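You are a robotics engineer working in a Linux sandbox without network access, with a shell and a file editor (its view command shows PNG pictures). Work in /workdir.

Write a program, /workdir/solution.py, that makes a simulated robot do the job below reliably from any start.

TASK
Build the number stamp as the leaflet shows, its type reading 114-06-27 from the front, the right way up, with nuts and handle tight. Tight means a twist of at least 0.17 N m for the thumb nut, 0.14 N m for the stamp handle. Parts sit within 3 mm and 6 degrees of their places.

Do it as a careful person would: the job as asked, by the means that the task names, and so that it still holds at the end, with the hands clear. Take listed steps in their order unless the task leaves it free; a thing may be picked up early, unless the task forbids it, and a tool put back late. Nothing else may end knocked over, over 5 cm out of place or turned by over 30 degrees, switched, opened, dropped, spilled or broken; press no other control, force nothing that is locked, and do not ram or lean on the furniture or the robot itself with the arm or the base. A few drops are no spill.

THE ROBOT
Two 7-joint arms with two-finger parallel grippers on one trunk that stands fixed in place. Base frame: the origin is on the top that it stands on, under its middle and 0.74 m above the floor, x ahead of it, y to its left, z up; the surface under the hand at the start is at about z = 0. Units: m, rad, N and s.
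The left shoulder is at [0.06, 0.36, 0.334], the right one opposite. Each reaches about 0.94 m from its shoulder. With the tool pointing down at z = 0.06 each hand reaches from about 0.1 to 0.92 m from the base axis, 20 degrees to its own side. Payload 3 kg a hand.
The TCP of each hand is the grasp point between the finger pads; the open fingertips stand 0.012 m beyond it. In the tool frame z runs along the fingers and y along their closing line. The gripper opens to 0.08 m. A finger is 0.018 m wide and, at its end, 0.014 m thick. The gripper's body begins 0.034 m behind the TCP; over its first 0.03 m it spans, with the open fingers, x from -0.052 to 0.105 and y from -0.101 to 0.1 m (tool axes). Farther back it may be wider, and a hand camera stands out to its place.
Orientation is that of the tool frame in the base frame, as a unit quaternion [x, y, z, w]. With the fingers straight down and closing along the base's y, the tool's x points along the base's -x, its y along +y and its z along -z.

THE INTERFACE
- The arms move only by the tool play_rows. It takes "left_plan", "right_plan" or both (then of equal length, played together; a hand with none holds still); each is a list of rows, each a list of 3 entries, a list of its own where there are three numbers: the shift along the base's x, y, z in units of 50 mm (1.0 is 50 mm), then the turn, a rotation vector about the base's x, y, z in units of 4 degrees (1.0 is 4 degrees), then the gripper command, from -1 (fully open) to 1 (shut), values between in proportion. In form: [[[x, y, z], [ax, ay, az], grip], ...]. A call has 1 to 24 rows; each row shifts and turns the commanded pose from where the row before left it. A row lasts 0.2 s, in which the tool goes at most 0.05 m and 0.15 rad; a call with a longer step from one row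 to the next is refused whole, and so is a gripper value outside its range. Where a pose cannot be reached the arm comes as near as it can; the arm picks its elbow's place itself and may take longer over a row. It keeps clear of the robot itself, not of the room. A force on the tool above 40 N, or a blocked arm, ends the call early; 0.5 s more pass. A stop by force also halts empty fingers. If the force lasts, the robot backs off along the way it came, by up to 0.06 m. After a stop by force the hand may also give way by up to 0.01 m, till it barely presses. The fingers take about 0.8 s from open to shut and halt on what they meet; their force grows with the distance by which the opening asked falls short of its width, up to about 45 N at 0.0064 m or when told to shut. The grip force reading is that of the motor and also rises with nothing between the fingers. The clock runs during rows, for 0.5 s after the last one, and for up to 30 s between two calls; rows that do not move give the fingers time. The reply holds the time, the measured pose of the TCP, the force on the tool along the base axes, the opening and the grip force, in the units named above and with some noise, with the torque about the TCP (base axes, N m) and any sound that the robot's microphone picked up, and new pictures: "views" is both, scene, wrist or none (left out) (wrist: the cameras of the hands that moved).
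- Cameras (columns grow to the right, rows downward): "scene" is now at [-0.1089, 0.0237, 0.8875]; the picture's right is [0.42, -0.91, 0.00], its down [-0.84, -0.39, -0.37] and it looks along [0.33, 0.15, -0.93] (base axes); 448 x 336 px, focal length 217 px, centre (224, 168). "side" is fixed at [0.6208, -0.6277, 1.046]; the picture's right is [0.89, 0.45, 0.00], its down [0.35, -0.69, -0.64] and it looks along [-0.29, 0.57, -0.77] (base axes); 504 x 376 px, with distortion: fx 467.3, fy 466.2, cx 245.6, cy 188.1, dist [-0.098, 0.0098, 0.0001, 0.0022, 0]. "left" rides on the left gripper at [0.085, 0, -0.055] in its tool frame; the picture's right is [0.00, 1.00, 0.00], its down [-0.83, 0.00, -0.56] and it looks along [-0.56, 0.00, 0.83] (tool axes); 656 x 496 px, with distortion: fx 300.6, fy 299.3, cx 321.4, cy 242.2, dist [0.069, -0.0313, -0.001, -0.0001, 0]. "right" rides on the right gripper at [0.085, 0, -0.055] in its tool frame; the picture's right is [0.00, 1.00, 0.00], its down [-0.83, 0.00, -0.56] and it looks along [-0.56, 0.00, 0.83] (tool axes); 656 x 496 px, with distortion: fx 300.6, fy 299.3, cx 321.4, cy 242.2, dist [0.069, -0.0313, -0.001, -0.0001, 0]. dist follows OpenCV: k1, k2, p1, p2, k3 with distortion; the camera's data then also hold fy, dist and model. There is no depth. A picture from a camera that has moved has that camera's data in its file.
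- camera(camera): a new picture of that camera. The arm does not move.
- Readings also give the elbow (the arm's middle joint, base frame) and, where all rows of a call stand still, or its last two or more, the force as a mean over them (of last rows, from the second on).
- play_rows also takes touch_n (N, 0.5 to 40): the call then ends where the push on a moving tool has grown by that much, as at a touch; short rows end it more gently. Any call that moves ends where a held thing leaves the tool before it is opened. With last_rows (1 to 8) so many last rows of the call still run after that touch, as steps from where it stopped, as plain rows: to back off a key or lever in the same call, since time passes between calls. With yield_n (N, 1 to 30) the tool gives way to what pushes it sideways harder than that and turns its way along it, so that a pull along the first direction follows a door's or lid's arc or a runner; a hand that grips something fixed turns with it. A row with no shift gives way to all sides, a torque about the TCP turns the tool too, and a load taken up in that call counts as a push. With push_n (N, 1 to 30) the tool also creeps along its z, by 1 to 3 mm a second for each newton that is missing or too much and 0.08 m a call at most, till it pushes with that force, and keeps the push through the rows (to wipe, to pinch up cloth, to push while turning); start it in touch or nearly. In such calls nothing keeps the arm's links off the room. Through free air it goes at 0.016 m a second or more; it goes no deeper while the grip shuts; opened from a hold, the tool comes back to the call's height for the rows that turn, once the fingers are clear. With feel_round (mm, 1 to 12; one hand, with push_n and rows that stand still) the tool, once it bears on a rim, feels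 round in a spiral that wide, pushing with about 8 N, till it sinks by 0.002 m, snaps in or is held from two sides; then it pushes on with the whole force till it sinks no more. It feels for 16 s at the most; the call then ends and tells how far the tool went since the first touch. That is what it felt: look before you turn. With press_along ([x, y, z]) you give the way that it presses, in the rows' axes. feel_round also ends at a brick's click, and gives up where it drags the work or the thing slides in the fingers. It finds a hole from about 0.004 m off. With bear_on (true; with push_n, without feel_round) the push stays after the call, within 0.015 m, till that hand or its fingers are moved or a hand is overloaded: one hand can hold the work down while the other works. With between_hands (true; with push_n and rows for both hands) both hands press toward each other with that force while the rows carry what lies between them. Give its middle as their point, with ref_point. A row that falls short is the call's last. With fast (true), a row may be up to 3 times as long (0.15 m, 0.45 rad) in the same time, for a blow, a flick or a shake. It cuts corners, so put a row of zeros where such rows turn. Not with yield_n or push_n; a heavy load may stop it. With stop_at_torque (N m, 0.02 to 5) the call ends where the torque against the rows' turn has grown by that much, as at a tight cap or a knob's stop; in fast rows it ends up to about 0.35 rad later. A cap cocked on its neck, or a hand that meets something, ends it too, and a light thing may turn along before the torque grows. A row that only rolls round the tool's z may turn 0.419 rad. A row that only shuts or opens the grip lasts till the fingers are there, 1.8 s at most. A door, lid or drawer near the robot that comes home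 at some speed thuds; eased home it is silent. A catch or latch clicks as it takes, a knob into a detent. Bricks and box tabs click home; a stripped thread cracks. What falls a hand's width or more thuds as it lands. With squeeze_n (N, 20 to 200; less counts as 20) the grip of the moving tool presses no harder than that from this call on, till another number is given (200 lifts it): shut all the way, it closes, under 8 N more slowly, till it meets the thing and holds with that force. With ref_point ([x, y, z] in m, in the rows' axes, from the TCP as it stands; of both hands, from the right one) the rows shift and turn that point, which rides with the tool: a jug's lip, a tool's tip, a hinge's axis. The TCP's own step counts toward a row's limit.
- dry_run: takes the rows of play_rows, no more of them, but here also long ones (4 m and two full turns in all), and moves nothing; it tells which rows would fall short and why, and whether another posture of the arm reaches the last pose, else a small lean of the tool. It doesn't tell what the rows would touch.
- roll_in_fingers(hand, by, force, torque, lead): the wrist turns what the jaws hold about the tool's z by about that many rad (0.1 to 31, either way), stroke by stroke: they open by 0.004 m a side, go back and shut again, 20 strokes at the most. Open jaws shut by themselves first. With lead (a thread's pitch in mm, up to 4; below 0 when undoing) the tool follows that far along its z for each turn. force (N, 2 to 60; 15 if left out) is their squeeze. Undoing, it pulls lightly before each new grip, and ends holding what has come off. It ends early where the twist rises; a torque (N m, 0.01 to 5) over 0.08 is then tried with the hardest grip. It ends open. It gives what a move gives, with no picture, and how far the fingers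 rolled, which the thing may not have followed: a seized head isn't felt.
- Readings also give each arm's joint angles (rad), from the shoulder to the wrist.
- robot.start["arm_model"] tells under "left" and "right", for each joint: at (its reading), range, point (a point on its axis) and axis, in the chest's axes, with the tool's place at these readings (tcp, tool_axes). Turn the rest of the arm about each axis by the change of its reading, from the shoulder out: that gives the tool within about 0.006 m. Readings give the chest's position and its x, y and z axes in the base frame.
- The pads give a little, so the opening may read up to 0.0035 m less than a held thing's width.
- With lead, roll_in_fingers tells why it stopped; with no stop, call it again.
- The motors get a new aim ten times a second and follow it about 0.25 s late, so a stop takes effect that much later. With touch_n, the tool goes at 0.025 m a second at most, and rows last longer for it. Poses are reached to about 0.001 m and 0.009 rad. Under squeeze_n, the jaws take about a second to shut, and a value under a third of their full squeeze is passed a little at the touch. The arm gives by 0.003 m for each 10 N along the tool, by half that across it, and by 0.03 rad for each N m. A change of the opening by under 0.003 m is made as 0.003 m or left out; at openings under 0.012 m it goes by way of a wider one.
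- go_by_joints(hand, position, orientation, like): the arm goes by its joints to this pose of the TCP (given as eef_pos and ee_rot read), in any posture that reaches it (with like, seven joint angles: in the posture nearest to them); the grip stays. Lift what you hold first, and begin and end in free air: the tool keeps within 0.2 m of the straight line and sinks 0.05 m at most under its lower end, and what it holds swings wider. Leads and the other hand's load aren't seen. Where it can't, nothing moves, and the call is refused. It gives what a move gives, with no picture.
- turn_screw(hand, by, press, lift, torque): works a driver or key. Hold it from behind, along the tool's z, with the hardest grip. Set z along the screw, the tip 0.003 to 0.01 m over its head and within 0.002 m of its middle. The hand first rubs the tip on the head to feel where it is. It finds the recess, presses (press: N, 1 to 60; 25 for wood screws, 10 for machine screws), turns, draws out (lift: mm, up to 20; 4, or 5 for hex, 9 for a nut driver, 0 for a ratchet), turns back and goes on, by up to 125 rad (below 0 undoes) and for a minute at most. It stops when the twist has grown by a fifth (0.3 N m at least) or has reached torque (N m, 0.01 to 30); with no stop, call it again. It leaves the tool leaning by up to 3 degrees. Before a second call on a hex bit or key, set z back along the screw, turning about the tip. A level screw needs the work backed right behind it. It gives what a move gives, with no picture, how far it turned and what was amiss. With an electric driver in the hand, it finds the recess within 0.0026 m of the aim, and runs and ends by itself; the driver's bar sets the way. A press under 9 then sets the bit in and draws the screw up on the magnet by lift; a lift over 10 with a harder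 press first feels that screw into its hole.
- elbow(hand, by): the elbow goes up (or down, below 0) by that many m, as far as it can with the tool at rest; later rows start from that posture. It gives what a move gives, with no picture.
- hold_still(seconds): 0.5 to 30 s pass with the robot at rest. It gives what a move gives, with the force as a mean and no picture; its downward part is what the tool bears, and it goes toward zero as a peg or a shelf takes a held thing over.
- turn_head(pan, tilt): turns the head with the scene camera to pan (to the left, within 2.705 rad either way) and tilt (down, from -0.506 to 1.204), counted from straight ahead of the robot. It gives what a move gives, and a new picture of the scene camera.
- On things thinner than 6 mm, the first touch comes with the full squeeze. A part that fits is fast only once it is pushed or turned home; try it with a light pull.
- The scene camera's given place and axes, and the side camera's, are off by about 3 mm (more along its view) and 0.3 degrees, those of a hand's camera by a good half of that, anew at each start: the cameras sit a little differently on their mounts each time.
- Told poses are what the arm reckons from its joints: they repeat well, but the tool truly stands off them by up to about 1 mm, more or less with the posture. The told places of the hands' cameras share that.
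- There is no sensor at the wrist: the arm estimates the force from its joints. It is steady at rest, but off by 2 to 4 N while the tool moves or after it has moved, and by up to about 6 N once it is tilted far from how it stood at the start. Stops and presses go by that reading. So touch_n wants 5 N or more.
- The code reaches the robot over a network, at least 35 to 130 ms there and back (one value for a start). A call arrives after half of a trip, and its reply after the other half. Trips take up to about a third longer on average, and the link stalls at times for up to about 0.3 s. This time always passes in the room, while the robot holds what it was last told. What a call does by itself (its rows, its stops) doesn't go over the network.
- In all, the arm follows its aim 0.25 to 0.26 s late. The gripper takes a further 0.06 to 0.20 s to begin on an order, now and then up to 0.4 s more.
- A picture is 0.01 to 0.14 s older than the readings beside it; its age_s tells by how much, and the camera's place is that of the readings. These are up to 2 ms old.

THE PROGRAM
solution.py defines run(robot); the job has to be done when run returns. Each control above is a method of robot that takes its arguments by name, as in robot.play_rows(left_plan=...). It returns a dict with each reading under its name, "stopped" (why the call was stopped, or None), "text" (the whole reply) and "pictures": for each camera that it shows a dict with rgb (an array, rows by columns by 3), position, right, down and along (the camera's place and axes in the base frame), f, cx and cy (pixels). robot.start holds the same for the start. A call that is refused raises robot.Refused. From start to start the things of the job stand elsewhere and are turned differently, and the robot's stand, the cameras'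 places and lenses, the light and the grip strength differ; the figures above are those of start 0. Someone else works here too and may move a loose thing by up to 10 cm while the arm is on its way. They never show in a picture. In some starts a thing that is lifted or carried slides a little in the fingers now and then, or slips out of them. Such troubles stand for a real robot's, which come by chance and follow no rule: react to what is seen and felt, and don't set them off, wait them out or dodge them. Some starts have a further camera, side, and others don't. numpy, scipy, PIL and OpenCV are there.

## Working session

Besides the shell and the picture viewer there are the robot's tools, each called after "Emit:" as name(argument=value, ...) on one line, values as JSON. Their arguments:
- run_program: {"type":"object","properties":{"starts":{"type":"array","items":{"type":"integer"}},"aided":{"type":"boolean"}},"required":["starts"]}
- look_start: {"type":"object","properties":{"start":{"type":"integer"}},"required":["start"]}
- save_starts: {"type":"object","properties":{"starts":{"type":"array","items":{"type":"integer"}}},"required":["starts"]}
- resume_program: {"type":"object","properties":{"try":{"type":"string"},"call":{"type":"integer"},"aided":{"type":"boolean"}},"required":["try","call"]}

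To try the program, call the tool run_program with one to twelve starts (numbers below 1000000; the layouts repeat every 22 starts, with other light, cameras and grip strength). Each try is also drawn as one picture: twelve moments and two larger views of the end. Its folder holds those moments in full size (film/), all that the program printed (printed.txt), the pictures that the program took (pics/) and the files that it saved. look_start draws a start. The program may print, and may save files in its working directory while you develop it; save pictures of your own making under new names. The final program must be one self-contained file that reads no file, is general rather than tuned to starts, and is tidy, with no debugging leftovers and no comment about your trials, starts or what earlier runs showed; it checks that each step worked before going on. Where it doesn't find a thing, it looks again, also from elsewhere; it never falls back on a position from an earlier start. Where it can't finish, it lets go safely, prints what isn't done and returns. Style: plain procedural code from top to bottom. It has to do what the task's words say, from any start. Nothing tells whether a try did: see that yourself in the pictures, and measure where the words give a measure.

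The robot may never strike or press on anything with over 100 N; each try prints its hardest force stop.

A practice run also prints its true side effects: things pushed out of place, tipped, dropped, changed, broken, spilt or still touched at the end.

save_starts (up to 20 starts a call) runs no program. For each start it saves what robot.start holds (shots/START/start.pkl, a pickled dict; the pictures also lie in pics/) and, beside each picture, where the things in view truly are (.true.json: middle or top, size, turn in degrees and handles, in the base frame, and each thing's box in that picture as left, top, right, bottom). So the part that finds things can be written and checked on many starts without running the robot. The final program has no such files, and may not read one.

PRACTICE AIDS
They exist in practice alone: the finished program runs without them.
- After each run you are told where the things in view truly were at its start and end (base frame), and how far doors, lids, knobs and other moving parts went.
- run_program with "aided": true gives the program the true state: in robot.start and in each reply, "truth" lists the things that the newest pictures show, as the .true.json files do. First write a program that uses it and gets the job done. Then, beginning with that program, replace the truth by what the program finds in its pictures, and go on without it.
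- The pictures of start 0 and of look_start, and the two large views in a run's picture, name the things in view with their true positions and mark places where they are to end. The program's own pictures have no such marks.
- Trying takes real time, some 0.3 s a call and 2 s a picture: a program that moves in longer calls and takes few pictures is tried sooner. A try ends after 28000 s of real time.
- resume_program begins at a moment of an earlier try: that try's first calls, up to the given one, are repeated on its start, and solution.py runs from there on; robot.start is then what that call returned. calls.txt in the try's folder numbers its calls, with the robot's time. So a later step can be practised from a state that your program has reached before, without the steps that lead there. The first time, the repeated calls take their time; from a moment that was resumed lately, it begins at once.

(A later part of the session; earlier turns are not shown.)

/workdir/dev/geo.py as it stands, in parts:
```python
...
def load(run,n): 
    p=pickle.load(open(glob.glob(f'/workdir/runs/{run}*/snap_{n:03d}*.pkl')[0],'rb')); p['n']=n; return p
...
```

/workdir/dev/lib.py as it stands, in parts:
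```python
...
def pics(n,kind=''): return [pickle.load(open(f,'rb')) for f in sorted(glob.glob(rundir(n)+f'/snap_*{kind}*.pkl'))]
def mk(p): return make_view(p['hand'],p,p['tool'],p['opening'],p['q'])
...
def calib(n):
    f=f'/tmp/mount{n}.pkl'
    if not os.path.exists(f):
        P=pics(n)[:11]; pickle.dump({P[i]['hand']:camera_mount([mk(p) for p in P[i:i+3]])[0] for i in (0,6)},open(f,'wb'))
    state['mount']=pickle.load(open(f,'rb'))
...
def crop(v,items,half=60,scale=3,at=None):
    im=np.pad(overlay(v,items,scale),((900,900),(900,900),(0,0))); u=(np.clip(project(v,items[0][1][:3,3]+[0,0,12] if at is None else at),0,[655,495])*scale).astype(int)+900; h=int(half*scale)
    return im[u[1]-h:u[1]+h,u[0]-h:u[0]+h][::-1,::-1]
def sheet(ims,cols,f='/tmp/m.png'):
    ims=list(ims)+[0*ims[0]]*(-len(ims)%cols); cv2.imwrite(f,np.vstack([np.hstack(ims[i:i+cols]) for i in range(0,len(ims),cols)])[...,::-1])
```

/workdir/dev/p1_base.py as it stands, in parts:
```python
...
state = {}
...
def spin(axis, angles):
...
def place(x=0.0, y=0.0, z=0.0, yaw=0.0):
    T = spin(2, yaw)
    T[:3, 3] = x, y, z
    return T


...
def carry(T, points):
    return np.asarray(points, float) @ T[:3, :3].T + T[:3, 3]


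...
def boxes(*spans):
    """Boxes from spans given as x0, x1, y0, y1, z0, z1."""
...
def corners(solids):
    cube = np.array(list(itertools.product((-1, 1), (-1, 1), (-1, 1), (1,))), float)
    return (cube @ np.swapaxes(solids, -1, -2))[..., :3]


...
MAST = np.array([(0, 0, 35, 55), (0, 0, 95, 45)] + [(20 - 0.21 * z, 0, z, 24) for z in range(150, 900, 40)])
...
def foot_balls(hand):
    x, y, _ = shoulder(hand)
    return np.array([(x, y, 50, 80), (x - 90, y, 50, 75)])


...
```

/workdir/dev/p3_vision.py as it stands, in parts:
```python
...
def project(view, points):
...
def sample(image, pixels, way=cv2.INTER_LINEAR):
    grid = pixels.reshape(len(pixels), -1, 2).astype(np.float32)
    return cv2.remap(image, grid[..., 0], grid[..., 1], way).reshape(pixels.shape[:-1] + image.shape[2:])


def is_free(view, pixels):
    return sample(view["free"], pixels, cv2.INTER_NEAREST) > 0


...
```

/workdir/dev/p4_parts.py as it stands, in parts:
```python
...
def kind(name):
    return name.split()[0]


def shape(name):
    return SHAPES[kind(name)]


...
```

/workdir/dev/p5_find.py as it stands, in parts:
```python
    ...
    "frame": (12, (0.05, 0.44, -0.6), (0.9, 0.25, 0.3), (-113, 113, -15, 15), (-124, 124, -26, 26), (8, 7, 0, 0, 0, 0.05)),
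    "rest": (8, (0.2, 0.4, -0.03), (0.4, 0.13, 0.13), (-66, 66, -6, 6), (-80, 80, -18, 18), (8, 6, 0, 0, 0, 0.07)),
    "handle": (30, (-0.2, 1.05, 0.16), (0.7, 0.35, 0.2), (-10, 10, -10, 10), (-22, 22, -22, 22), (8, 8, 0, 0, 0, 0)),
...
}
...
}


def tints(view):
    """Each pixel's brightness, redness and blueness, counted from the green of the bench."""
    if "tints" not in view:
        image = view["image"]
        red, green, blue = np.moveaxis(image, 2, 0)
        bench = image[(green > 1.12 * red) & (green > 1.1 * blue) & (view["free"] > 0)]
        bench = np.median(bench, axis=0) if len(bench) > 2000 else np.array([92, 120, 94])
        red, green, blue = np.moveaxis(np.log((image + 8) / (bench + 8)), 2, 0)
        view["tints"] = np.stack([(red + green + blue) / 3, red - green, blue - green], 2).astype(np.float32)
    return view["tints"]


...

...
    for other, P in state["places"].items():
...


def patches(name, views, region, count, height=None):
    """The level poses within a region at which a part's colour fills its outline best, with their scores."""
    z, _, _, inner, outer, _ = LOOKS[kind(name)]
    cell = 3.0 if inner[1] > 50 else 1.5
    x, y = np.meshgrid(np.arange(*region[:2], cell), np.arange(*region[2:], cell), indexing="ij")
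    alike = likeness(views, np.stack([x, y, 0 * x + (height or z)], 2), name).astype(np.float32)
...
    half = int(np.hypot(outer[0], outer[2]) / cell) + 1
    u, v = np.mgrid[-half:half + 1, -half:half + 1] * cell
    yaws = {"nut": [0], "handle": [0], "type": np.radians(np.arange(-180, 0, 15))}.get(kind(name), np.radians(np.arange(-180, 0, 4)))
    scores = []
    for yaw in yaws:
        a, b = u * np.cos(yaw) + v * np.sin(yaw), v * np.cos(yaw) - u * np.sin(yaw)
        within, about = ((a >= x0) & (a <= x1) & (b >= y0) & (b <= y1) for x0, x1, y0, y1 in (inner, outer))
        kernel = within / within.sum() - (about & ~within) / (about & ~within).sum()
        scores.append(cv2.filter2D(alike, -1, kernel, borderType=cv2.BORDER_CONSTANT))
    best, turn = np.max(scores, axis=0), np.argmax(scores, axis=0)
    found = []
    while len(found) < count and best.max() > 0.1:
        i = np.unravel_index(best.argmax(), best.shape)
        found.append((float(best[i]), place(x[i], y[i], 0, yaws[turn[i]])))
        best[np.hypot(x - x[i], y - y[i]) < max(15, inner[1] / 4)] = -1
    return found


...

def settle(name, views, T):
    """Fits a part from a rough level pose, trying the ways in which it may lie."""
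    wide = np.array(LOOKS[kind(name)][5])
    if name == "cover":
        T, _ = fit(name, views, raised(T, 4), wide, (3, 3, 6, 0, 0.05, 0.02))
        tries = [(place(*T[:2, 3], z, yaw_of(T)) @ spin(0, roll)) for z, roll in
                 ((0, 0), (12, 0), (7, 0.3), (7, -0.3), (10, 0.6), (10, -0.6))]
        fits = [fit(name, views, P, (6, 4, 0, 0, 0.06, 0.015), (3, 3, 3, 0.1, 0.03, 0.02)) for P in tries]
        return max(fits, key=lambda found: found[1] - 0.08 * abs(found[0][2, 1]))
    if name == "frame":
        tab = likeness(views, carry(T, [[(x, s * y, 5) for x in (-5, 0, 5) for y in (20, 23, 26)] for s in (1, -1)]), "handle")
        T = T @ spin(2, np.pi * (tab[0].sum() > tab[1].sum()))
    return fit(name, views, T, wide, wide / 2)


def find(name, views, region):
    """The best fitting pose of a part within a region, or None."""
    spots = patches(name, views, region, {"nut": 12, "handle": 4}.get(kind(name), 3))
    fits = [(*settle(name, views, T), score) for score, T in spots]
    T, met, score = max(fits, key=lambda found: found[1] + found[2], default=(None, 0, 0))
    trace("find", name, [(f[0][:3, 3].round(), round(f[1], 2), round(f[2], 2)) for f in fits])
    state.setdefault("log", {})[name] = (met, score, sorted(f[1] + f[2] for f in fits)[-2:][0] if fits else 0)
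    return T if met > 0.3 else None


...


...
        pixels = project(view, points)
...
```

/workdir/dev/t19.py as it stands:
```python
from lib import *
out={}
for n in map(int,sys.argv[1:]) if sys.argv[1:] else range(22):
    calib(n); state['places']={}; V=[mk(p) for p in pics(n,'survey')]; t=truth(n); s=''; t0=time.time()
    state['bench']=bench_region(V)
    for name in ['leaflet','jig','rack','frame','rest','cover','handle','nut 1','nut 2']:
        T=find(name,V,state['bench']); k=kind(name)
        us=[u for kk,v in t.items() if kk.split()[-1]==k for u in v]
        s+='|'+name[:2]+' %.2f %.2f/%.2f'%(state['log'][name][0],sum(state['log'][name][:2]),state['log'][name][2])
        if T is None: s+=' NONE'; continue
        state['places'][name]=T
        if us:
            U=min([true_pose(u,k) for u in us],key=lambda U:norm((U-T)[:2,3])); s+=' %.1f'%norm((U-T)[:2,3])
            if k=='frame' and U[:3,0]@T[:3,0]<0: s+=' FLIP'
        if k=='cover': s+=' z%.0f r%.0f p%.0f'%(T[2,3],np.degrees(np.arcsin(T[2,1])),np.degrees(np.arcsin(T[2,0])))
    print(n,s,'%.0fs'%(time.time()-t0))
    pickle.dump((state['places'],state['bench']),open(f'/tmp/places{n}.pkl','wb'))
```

View /tmp/m.png

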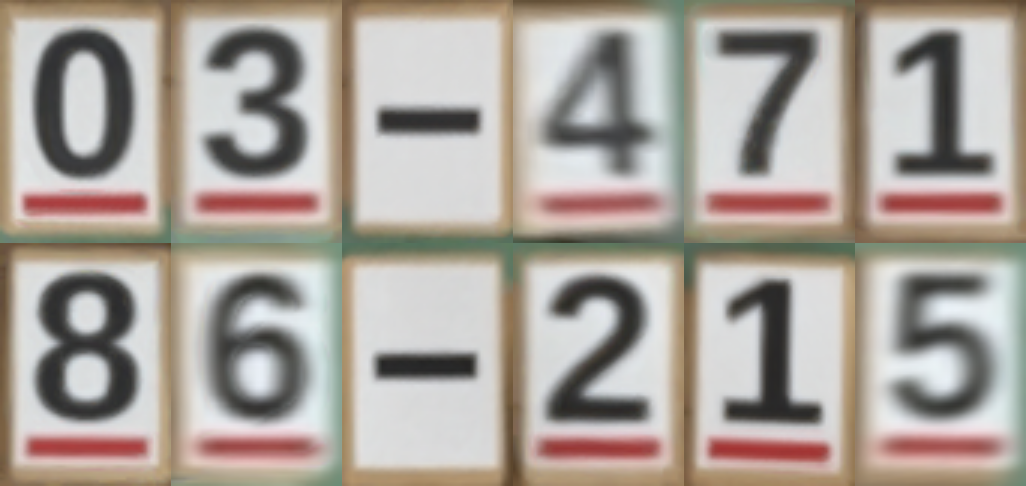

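```bash
cd /workdir/dev; python - <<'E'
s=open('p5_find.py').read()
a=s.index('def is_taken'); b=s.index('def settle')
s=s[:a]+s[b:]
a=s.index('def patches')
s=s[:a]+'''def open_ground(name, corner, cell, size):
    """A map of the cells that belong neither to the robot nor to a thing that the part can't lie on."""
    ground = np.ones(size, np.uint8)
    for ball in [MAST[0], *foot_balls("left"), *foot_balls("right")]:
        cv2.circle(ground, np.int32((ball[:2] - corner)[::-1] / cell), int((ball[3] + 10) / cell), 0, -1)
    for other, P in state["places"].items():
        if other != name and kind(other) not in LIES_ON.get(kind(name), ()):
            solids = boxes((-230, 230, -96, 300, 0, 1)) if other == "leaflet" else shape(other)["solids"]
            for outline_points in corners(P @ solids):
                cv2.fillConvexPoly(ground, cv2.convexHull(np.int32(np.rint((outline_points[:, 1::-1] - corner[::-1]) / cell))), 0)
    return cv2.erode(ground, np.ones((3, 3), np.uint8))


'''+s[a:]
s=s.replace('''    half = int(np.hypot''','''    alike *= open_ground(name, np.array(region[::2]), cell, x.shape)
    half = int(np.hypot''')
s=s.replace('''        T = place(x[i], y[i], 0, yaws[turn[i]])
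        if not is_taken(name, T):
            found.append((float(best[i]), T))
''','''        found.append((float(best[i]), place(x[i], y[i], 0, yaws[turn[i]])))
''')
s=s.replace('''"rest": (8, (0.15, 0.47, -0.09), (0.4, 0.15, 0.18)''','''"rest": (8, (0.2, 0.4, -0.03), (0.4, 0.13, 0.13)''')
s=s.replace('''def tints''','''LIES_ON = {"cover": ("jig", "rest", "nut", "frame", "rack"), "rest": ("cover",), "jig": ("frame", "cover"), "frame": ("jig",),
           "type": ("jig", "frame", "rack")}
POCKETS = [place(x, y, 5) for y in (-56, 0, 56) for x in (-69, -23, 23, 69)]
STROKES = {  # the middle lines of the signs on the labels
    "-": [(-3.2, 0), (3.2, 0)],
    "0": [(0, 6.7), (2.3, 5.5), (3, 1.4), (2.3, -2.7), (0, -3.8), (-2.3, -2.7), (-3, 1.4), (-2.3, 5.5), (0, 6.7)],
    "1": [(-3, 4.5), (0.3, 6.7), (0.3, -3.7), (-3.2, -3.7), (3.4, -3.7)],
    "2": [(-3, 4.5), (-1.6, 6.4), (1.2, 6.5), (2.9, 4.8), (2.4, 2.5), (-2.2, -1.7), (-3.2, -3.7), (3.3, -3.7)],
    "3": [(-3, 4.8), (-1.5, 6.5), (1.3, 6.5), (2.8, 4.8), (2, 2.5), (-0.5, 1.6), (2.4, 0.6), (3.1, -1.7), (1.5, -3.7),
          (-1.5, -3.7), (-3.2, -1.9)],
    "4": [(2, -3.9), (2, 6.6), (1.2, 6.6), (-3.7, -1.3), (3.8, -1.3)],
    "5": [(2.8, 6.5), (-2.4, 6.5), (-2.7, 1.9), (0.5, 2.7), (2.8, 1.3), (3.1, -1.4), (1.3, -3.7), (-1.5, -3.7), (-3.1, -2.2)],
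    "6": [(2.8, 5.2), (1, 6.7), (-1.6, 6), (-3, 2.5), (-2.7, -2), (0, -3.8), (2.6, -2.6), (3, 0.3), (1, 2.5), (-2.8, 1)],
    "7": [(-3.3, 6.5), (3.2, 6.5), (0.3, 1.5), (-1, -3.8)],
    "8": [(0, 1.7), (2.3, 2.8), (2.7, 5.2), (0, 6.8), (-2.7, 5.2), (-2.3, 2.8), (2.6, 0.4), (3, -2.2), (0, -3.9), (-3, -2.2),
          (-2.6, 0.4), (0, 1.7)],
    "9": [(-2.8, -2.4), (-1, -3.9), (1.6, -3.2), (3, 0.3), (2.7, 4.8), (0, 6.6), (-2.6, 5.4), (-3, 2.5), (-1, 0.3), (2.8, 1.8)],
}


def tints''',1).replace('}\n\n\nLIES_ON','}\nLIES_ON')
s+='''

def sign_picture(sign, blur):
    """How a sign shows on its label, at four pixels to the mm."""
    picture = np.ones((69, 45), np.float32)
    cv2.polylines(picture, [np.int32(np.rint(np.array(STROKES[sign]) * [4, -4] + [22, 34]))], False, 0.2, 8)
    if sign != "-":
        picture[58:65, 2:43] = 0.35
    return cv2.GaussianBlur(picture, (0, 0), blur)[2:-2, 2:-2]


def read_label(views, T):
    """The sign on the type at a pose, how well it matches, and the pose in which it stands the right way up."""
    x, y = np.meshgrid(np.arange(-6.25, 6.3, 0.25), np.arange(9.25, -9.3, -0.25))
    points = carry(T, np.stack([x, y, 0 * x + 36], 2))
    scores = {(sign, turn): [] for sign in STROKES for turn in (0, 2)}
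    for view in sorted(views, key=lambda v: norm(v["eye"][:3, 3] - T[:3, 3])):
        pixels = project(view, points)
        if is_free(view, pixels).all() and len(scores["-", 0]) < 2:
            label = sample(view["image"], pixels, cv2.INTER_CUBIC)[..., 1]
            blur = 1 + 4 / norm(pixels[0, 0] - pixels[4, 0])
            for (sign, turn), matches in scores.items():
                matches.append(cv2.matchTemplate(np.rot90(label, turn).copy(), sign_picture(sign, blur), cv2.TM_CCOEFF_NORMED).max())
    sign, turn = max(scores, key=lambda key: sum(scores[key]))
    state["margin"] = np.mean(scores[sign, turn]) - max(np.mean(v) for k, v in scores.items() if k[0] != sign)
    return sign, np.mean(scores[sign, turn] or [0]), T @ spin(2, turn * np.pi / 2)
'''
open('p5_find.py','w').write(s)
E
python t19.py 0 2 5 8 11 14 19 21 7 20 15
cat > t21.py <<'E'
from lib import *
ORDER='03-47186-215'
for n in range(0,22):
    calib(n); state['places'],state['bench']=pickle.load(open(f'/tmp/places{n}.pkl','rb')); R=state['places']['rack']
    if R[1,0]>0: R=R@spin(2,np.pi)
    s=''
    for V in ([mk(p) for p in pics(n,'survey')],[mk(p) for p in pics(n,'typetop')]):
        if not V: continue
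        txt='';sc=[];mg=[];mt=[]
        for k,P in enumerate(POCKETS):
            T,met=fit('type',V,R@P,(3,3,0,0,0,0),(2,2,0,0,0,.03))
            sign,score,U=read_label(V,T); txt+=sign+("'" if U[:3,0]@T[:3,0]<0 and sign!='-' else ''); sc.append(score); mg.append(state['margin']); mt.append(met)
        s+=' | %s %s score %.2f margin %.2f met %.2f'%(txt,txt==ORDER,min(sc),min(mg),min(mt))
    print(n,s)
E
python t21.py 2>&1 | grep -v -i warn
```

```text
0 |le 0.67 1.42/1.19 1.5|ji 0.87 1.38/1.04|ra 0.93 1.52/1.01|fr 0.89 1.26/0.97 0.4|re 0.84 1.09/0.61 0.2|co 0.76 1.10/0.82 1.0 z11 r1 p5|ha 0.81 1.48/0.65 0.6|nu 0.79 1.47/1.43 1.0|nu 0.85 1.43/0.72 1.0 9s
2 |le 0.69 1.41/1.12 1.3|ji 0.86 1.26/0.95|ra 0.89 1.50/0.95 0.5|fr 0.90 1.24/1.00 0.3|re 0.91 1.16/0.65 0.3|co 0.74 1.06/0.76 0.7 z12 r-1 p0|ha 0.84 1.36/0.56 0.3|nu 0.87 1.53/1.41 0.3|nu 0.81 1.41/0.98 0.6 9s
5 |le 0.76 1.48/1.15 0.5|ji 0.89 1.34/1.04|ra 0.96 1.53/0.91 1.0|fr 0.97 1.22/0.95 0.9|re 0.25 0.47/0.46 NONE|co 0.88 1.14/0.76 1.3 z11 r-2 p0|ha 0.91 1.60/0.66 0.7|nu 0.88 1.46/1.25 1.2|nu 0.88 1.25/0.92 1.0 7s
8 |le 0.57 1.29/1.13 2.5|ji 0.61 1.06/0.82|ra 0.76 1.33/0.90 3.3|fr 0.60 0.97/0.77 1.5|re 0.35 0.63/0.56 429.2|co 0.73 0.94/0.48 0.9 z12 r4 p0|ha 0.65 1.30/0.67 4.0|nu 0.61 1.19/1.17 2.0|nu 0.63 1.17/0.70 2.4 8s
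11 |le 0.77 1.48/1.24 0.7|ji 0.87 1.30/0.99|ra 0.89 1.49/0.92 1.2|fr 0.90 1.28/1.00 1.3|re 0.81 1.03/0.60 0.5|co 0.85 1.11/0.83 0.8 z13 r4 p0|ha 0.88 1.57/0.67 1.1|nu 0.84 1.45/1.38 1.6|nu 0.78 1.38/0.64 0.8 9s
14 |le 0.72 1.44/1.17 1.4|ji 0.92 1.37/1.07|ra 0.92 1.55/0.99 0.4|fr 0.91 1.24/0.97 0.8|re 0.21 0.41/0.38 NONE|co 0.84 1.09/0.80 0.6 z12 r1 p0|ha 0.86 1.55/0.68 0.6|nu 0.90 1.49/1.41 0.4|nu 0.76 1.41/0.76 1.1 9s
19 |le 0.74 1.48/1.13 1.9|ji 0.71 1.07/0.81|ra 0.85 1.36/0.82 1.0|fr 0.77 1.12/0.86 0.5|re 0.25 0.47/0.44 NONE|co 0.71 1.03/0.79 1.2 z9 r8 p1|ha 0.85 1.53/0.54 1.6|nu 0.63 1.26/1.11 1.1|nu 0.66 1.11/0.60 1.0 9s
21 |le 0.60 1.34/1.08 1.8|ji 0.78 1.19/0.88|ra 0.80 1.34/0.86 1.9|fr 0.86 1.22/0.98 1.2|re 0.82 1.13/0.68 1.3|co 0.74 1.09/0.86 1.6 z11 r1 p1|ha 0.71 1.31/0.54 0.7|nu 0.78 1.41/1.26 1.8|nu 0.72 1.26/0.62 1.9 8s
7 |le 0.72 1.48/1.16 1.7|ji 0.71 1.19/0.95|ra 0.77 1.36/0.90 1.0|fr 0.89 1.15/0.90 0.6|re 0.69 1.16/0.95 0.5|co 0.79 1.29/0.95 1.7 z1 r2 p0|ha 0.71 1.37/0.89 1.5|nu 0.74 1.31/1.20 1.1|nu 0.73 1.20/0.73 0.7 9s
20 |le 0.77 1.52/1.15 2.2|ji 0.89 1.31/1.02|ra 0.92 1.54/0.93 1.3|fr 0.89 1.25/0.99 0.5|re 0.92 1.39/1.06 1.1|co 0.80 1.13/0.76 1.3 z1 r0 p0|ha 0.87 1.50/0.57 0.7|nu 0.88 1.44/1.38 1.2|nu 0.86 1.38/1.13 1.0 8s
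15 |le 0.82 1.55/1.29 1.9|ji 0.82 1.34/1.04|ra 0.89 1.46/0.90 0.7|fr 0.92 1.15/0.89 0.8|re 0.80 1.28/1.01 0.3|co 0.83 1.19/0.90 3.0 z4 r18 p0|ha 0.81 1.50/0.57 0.5|nu 0.76 1.42/1.31 0.4|nu 0.67 1.31/0.73 0.8 9s
0  | 03-47186-215 True score 0.75 margin 0.03 met 0.61
1  | 03-47186-215 True score 0.70 margin 0.01 met 0.66 | 03-47186-215 True score 0.70 margin 0.01 met 0.66
2  | 03-47186-215 True score 0.75 margin 0.04 met 0.58 | 03-47196-215 False score 0.63 margin 0.00 met 0.56
3  | 03-47186-215 True score 0.63 margin 0.01 met 0.76
4  | 03-47186-215 True score 0.71 margin 0.02 met 0.70 | 03-47186-215 True score 0.32 margin 0.00 met 0.60
5  | 03-47186-215 True score 0.70 margin 0.03 met 0.70 | 03-47186-215 True score 0.78 margin 0.06 met 0.56
6  | 03-47186-215 True score 0.68 margin 0.02 met 0.67 | 03-47186-215 True score 0.69 margin 0.05 met 0.72
7  | 03-47186-215 True score 0.76 margin 0.05 met 0.64
8  | 03-47186-215 True score 0.77 margin 0.04 met 0.52 | 33-47186-215 False score 0.45 margin 0.04 met 0.46
9  | 03-47186-215 True score 0.74 margin 0.03 met 0.58 | 03-4719--215 False score 0.56 margin 0.02 met 0.59
10  | 03-47186-215 True score 0.70 margin 0.02 met 0.57 | 03-47186-215 True score 0.70 margin 0.02 met 0.67
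11  | 03-47186-215 True score 0.77 margin 0.03 met 0.57 | 03-47186-215 True score 0.65 margin 0.01 met 0.62
12  | 03-47186-215 True score 0.79 margin 0.02 met 0.51 | 03--71-6-215 False score 0.28 margin 0.04 met 0.55
13  | 03-47186-215 True score 0.80 margin 0.01 met 0.54 | 03-47186-215 True score 0.75 margin 0.06 met 0.55
14  | 03-47186-215 True score 0.70 margin 0.02 met 0.64 | 03-47186-215 True score 0.78 margin 0.03 met 0.71
15  | 03-47186-215 True score 0.67 margin 0.02 met 0.65 | 53-47186-215 False score 0.37 margin 0.04 met 0.56
16  | 03-47186-215 True score 0.84 margin 0.05 met 0.52 | 03-47186-215 True score 0.69 margin 0.04 met 0.73
17  | 03-47186-215 True score 0.74 margin 0.04 met 0.57 | 03-47186-215 True score 0.61 margin 0.04 met 0.64
18  | 03-47186-215 True score 0.67 margin 0.01 met 0.66 | 03-47186-215 True score 0.69 margin 0.01 met 0.67
19  | 03-47186-215 True score 0.79 margin 0.04 met 0.56 | 7'3-6710'6-215 False score 0.52 margin 0.01 met 0.55
20  | 03-47186-215 True score 0.68 margin 0.01 met 0.63 | 03-47186-215 True score 0.62 margin 0.05 met 0.76
21  | 03-47186-215 True score 0.84 margin 0.03 met 0.48 | 03--718--211 False score 0.30 margin 0.01 met 0.36
```

```bash
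cd /workdir/dev; cat > t22.py <<'E'
from lib import *
ims=[]
for n in (9,12,19,21):
    calib(n); state['places'],state['bench']=pickle.load(open(f'/tmp/places{n}.pkl','rb')); R=state['places']['rack']
    if R[1,0]>0: R=R@spin(2,np.pi)
    V=[mk(p) for p in pics(n,'typetop')]
    items=[('type',fit('type',V,R@P,(3,3,0,0,0,0),(2,2,0,0,0,.03))[0]) for P in POCKETS]
    ims.append(crop(V[0],items,half=170,scale=2.6,at=R[:3,3]+[0,0,30]))
sheet(ims,2)
E
python t22.py
```

```text
(no output)
```

View /tmp/m.png

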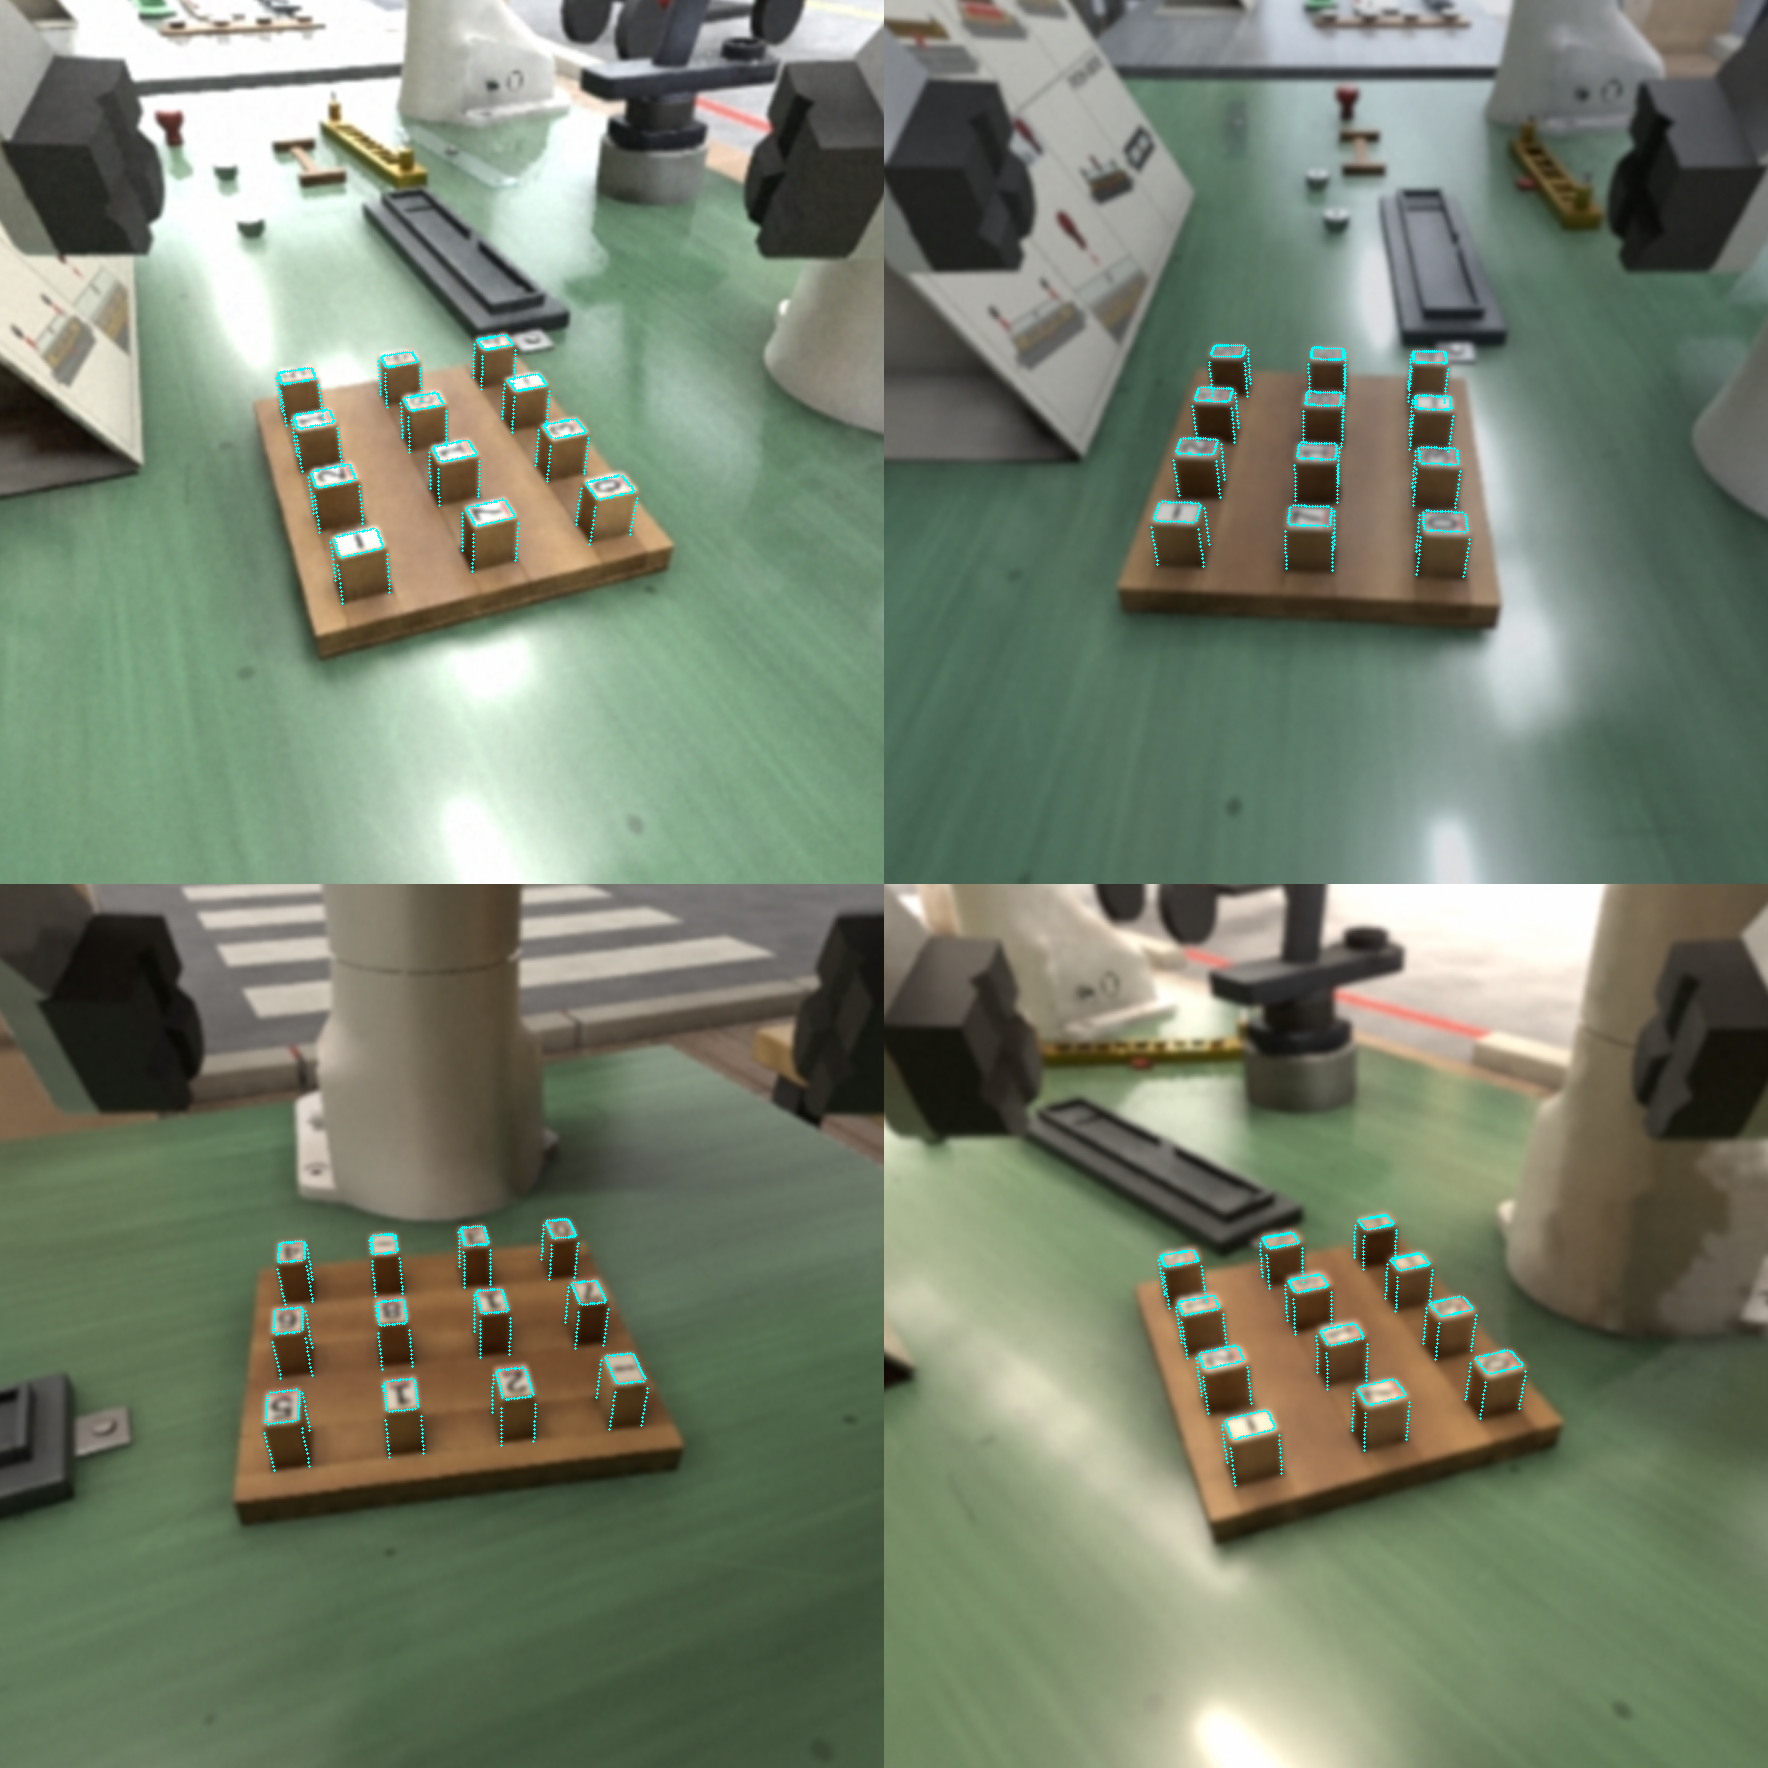

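```bash
cd /workdir/dev; python - <<'E'
s=open('p5_find.py').read()
a=s.index('    for view in sorted(views, key=lambda v: norm'); b=s.index('    sign, turn = max(scores')
s=s[:a]+'''    seen = [(cv2.contourArea(np.float32(pixels[[0, 0, -1, -1], [0, -1, -1, 0]])), view, pixels)
            for view in views for pixels in [project(view, points)] if is_free(view, pixels).all()]
    for area, view, pixels in sorted(seen, key=lambda sight: -sight[0])[:3]:
        label = sample(view["image"], pixels, cv2.INTER_CUBIC)[..., 1]
        for (sign, turn), matches in scores.items():
            picture = sign_picture(sign, 1 + 60 / np.sqrt(area + 20))
            matches.append(cv2.matchTemplate(np.rot90(label, turn).copy(), picture, cv2.TM_CCOEFF_NORMED).max())
'''+s[b:]
s=s.replace('''(-66, 66, -6, 6), (-80, 80, -18, 18), (8, 6, 0, 0, 0, 0.07))''','''(-66, 66, -23, 23), (-78, 78, -33, 33), (8, 6, 0, 0, 0, 0.07))''')
s=s.replace('''        kernel = within /''','''        if name == "rest":
            within &= (np.abs(a) > 54) | (np.abs(b) < 5)
        kernel = within /''')
s=s.replace('{"nut": 12, "handle": 4}','{"nut": 12, "handle": 4, "rest": 6}')
open('p5_find.py','w').write(s)
E
python t19.py | awk -F'|' '{print $1,$6,$7}'; python t21.py 2>&1 | grep -v -i warn | cut -c1-60
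```

```text
0  re 0.84 1.21/0.74 0.2 co 0.76 1.10/0.82 1.0 z11 r1 p5
1  re 0.51 1.10/0.67 0.3 co 0.66 1.00/0.83 2.3 z-1 r-1 p-0
2  re 0.91 1.32/0.65 0.3 co 0.74 1.06/0.76 0.7 z12 r-1 p0
3  re 0.80 1.34/0.86 1.2 co 0.65 1.13/0.90 5.0 z12 r-25 p-1
4  re 0.80 1.34/0.75 1.3 co 0.87 1.50/1.16 1.0 z1 r4 p0
5  re 0.94 1.31/0.81 0.6 co 0.88 1.14/0.76 1.3 z11 r-2 p0
6  re 0.83 1.39/0.87 0.7 co 0.84 1.24/0.89 1.3 z1 r2 p-0
7  re 0.69 1.25/0.81 0.5 co 0.79 1.29/0.95 1.7 z1 r2 p0
8  re 0.75 1.04/0.56 1.1 co 0.72 0.93/0.46 1.0 z12 r4 p0
9  re 0.84 1.38/0.88 0.7 co 0.79 1.21/0.90 0.7 z1 r-1 p0
10  re 0.88 1.44/0.91 0.8 co 0.74 1.20/0.86 0.2 z1 r-1 p0
11  re 0.81 1.21/0.56 0.5 co 0.85 1.11/0.83 0.8 z13 r4 p0
12  re 0.89 1.44/0.90 0.5 co 0.68 1.00/0.75 0.5 z0 r-1 p-0
13  re 0.77 1.33/0.80 1.0 co 0.68 1.00/0.71 1.0 z2 r2 p0
14  re 0.81 1.13/0.72 0.6 co 0.83 1.09/0.79 0.6 z12 r1 p0
15  re 0.80 1.38/0.85 0.3 co 0.83 1.19/0.90 3.0 z4 r18 p0
16  re 0.88 1.53/0.98 1.1 co 0.62 0.92/0.64 0.8 z0 r0 p0
17  re 0.80 1.38/0.89 0.7 co 0.79 1.24/0.94 1.9 z7 r13 p-2
18  re 0.90 1.45/0.94 0.7 co 0.80 1.13/0.79 0.8 z0 r-0 p-0
19  re 0.73 1.08/0.84 0.6 co 0.70 1.02/0.79 1.1 z8 r6 p0
20  re 0.92 1.46/0.93 1.1 co 0.80 1.13/0.76 1.3 z1 r0 p0
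21  re 0.82 1.26/0.59 1.3 co 0.74 1.09/0.86 1.6 z11 r1 p1
0  | 03-47186-215 True score 0.79 margin 0.04 met 0.61
1  | 03-47186-215 True score 0.75 margin 0.03 met 0.66 | 03-
2  | 03-47186-215 True score 0.80 margin 0.05 met 0.58 | 03-
3  | 03-47186-215 True score 0.70 margin 0.03 met 0.76
4  | 03-47186-215 True score 0.76 margin 0.05 met 0.70 | 7'3
5  | 03-47186-215 True score 0.75 margin 0.04 met 0.70 | 03-
6  | 03-47186-215 True score 0.73 margin 0.04 met 0.67 | 03-
7  | 03-47186-215 True score 0.78 margin 0.04 met 0.64
8  | 03-47186-215 True score 0.79 margin 0.05 met 0.52 | 33-
9  | 03-47186-215 True score 0.77 margin 0.04 met 0.58 | 03-
10  | 03-47186-215 True score 0.74 margin 0.05 met 0.57 | 03
11  | 03-47186-215 True score 0.82 margin 0.05 met 0.57 | 03
12  | 03-47186-215 True score 0.80 margin 0.03 met 0.51 | 03
13  | 03-47186-215 True score 0.70 margin 0.01 met 0.54 | 03
14  | 03-47186-215 True score 0.74 margin 0.04 met 0.64 | 03
15  | 03-47186-215 True score 0.75 margin 0.04 met 0.65 | 53
16  | 03-47186-215 True score 0.82 margin 0.06 met 0.52 | 03
17  | 03-47186-215 True score 0.64 margin 0.04 met 0.57 | 03
18  | 03-47186-215 True score 0.72 margin 0.04 met 0.66 | 03
19  | 03-47186-215 True score 0.84 margin 0.05 met 0.56 | 03
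20  | 03-47186-215 True score 0.72 margin 0.02 met 0.63 | 03
21  | 03-47186-215 True score 0.87 margin 0.04 met 0.48 | 03
```

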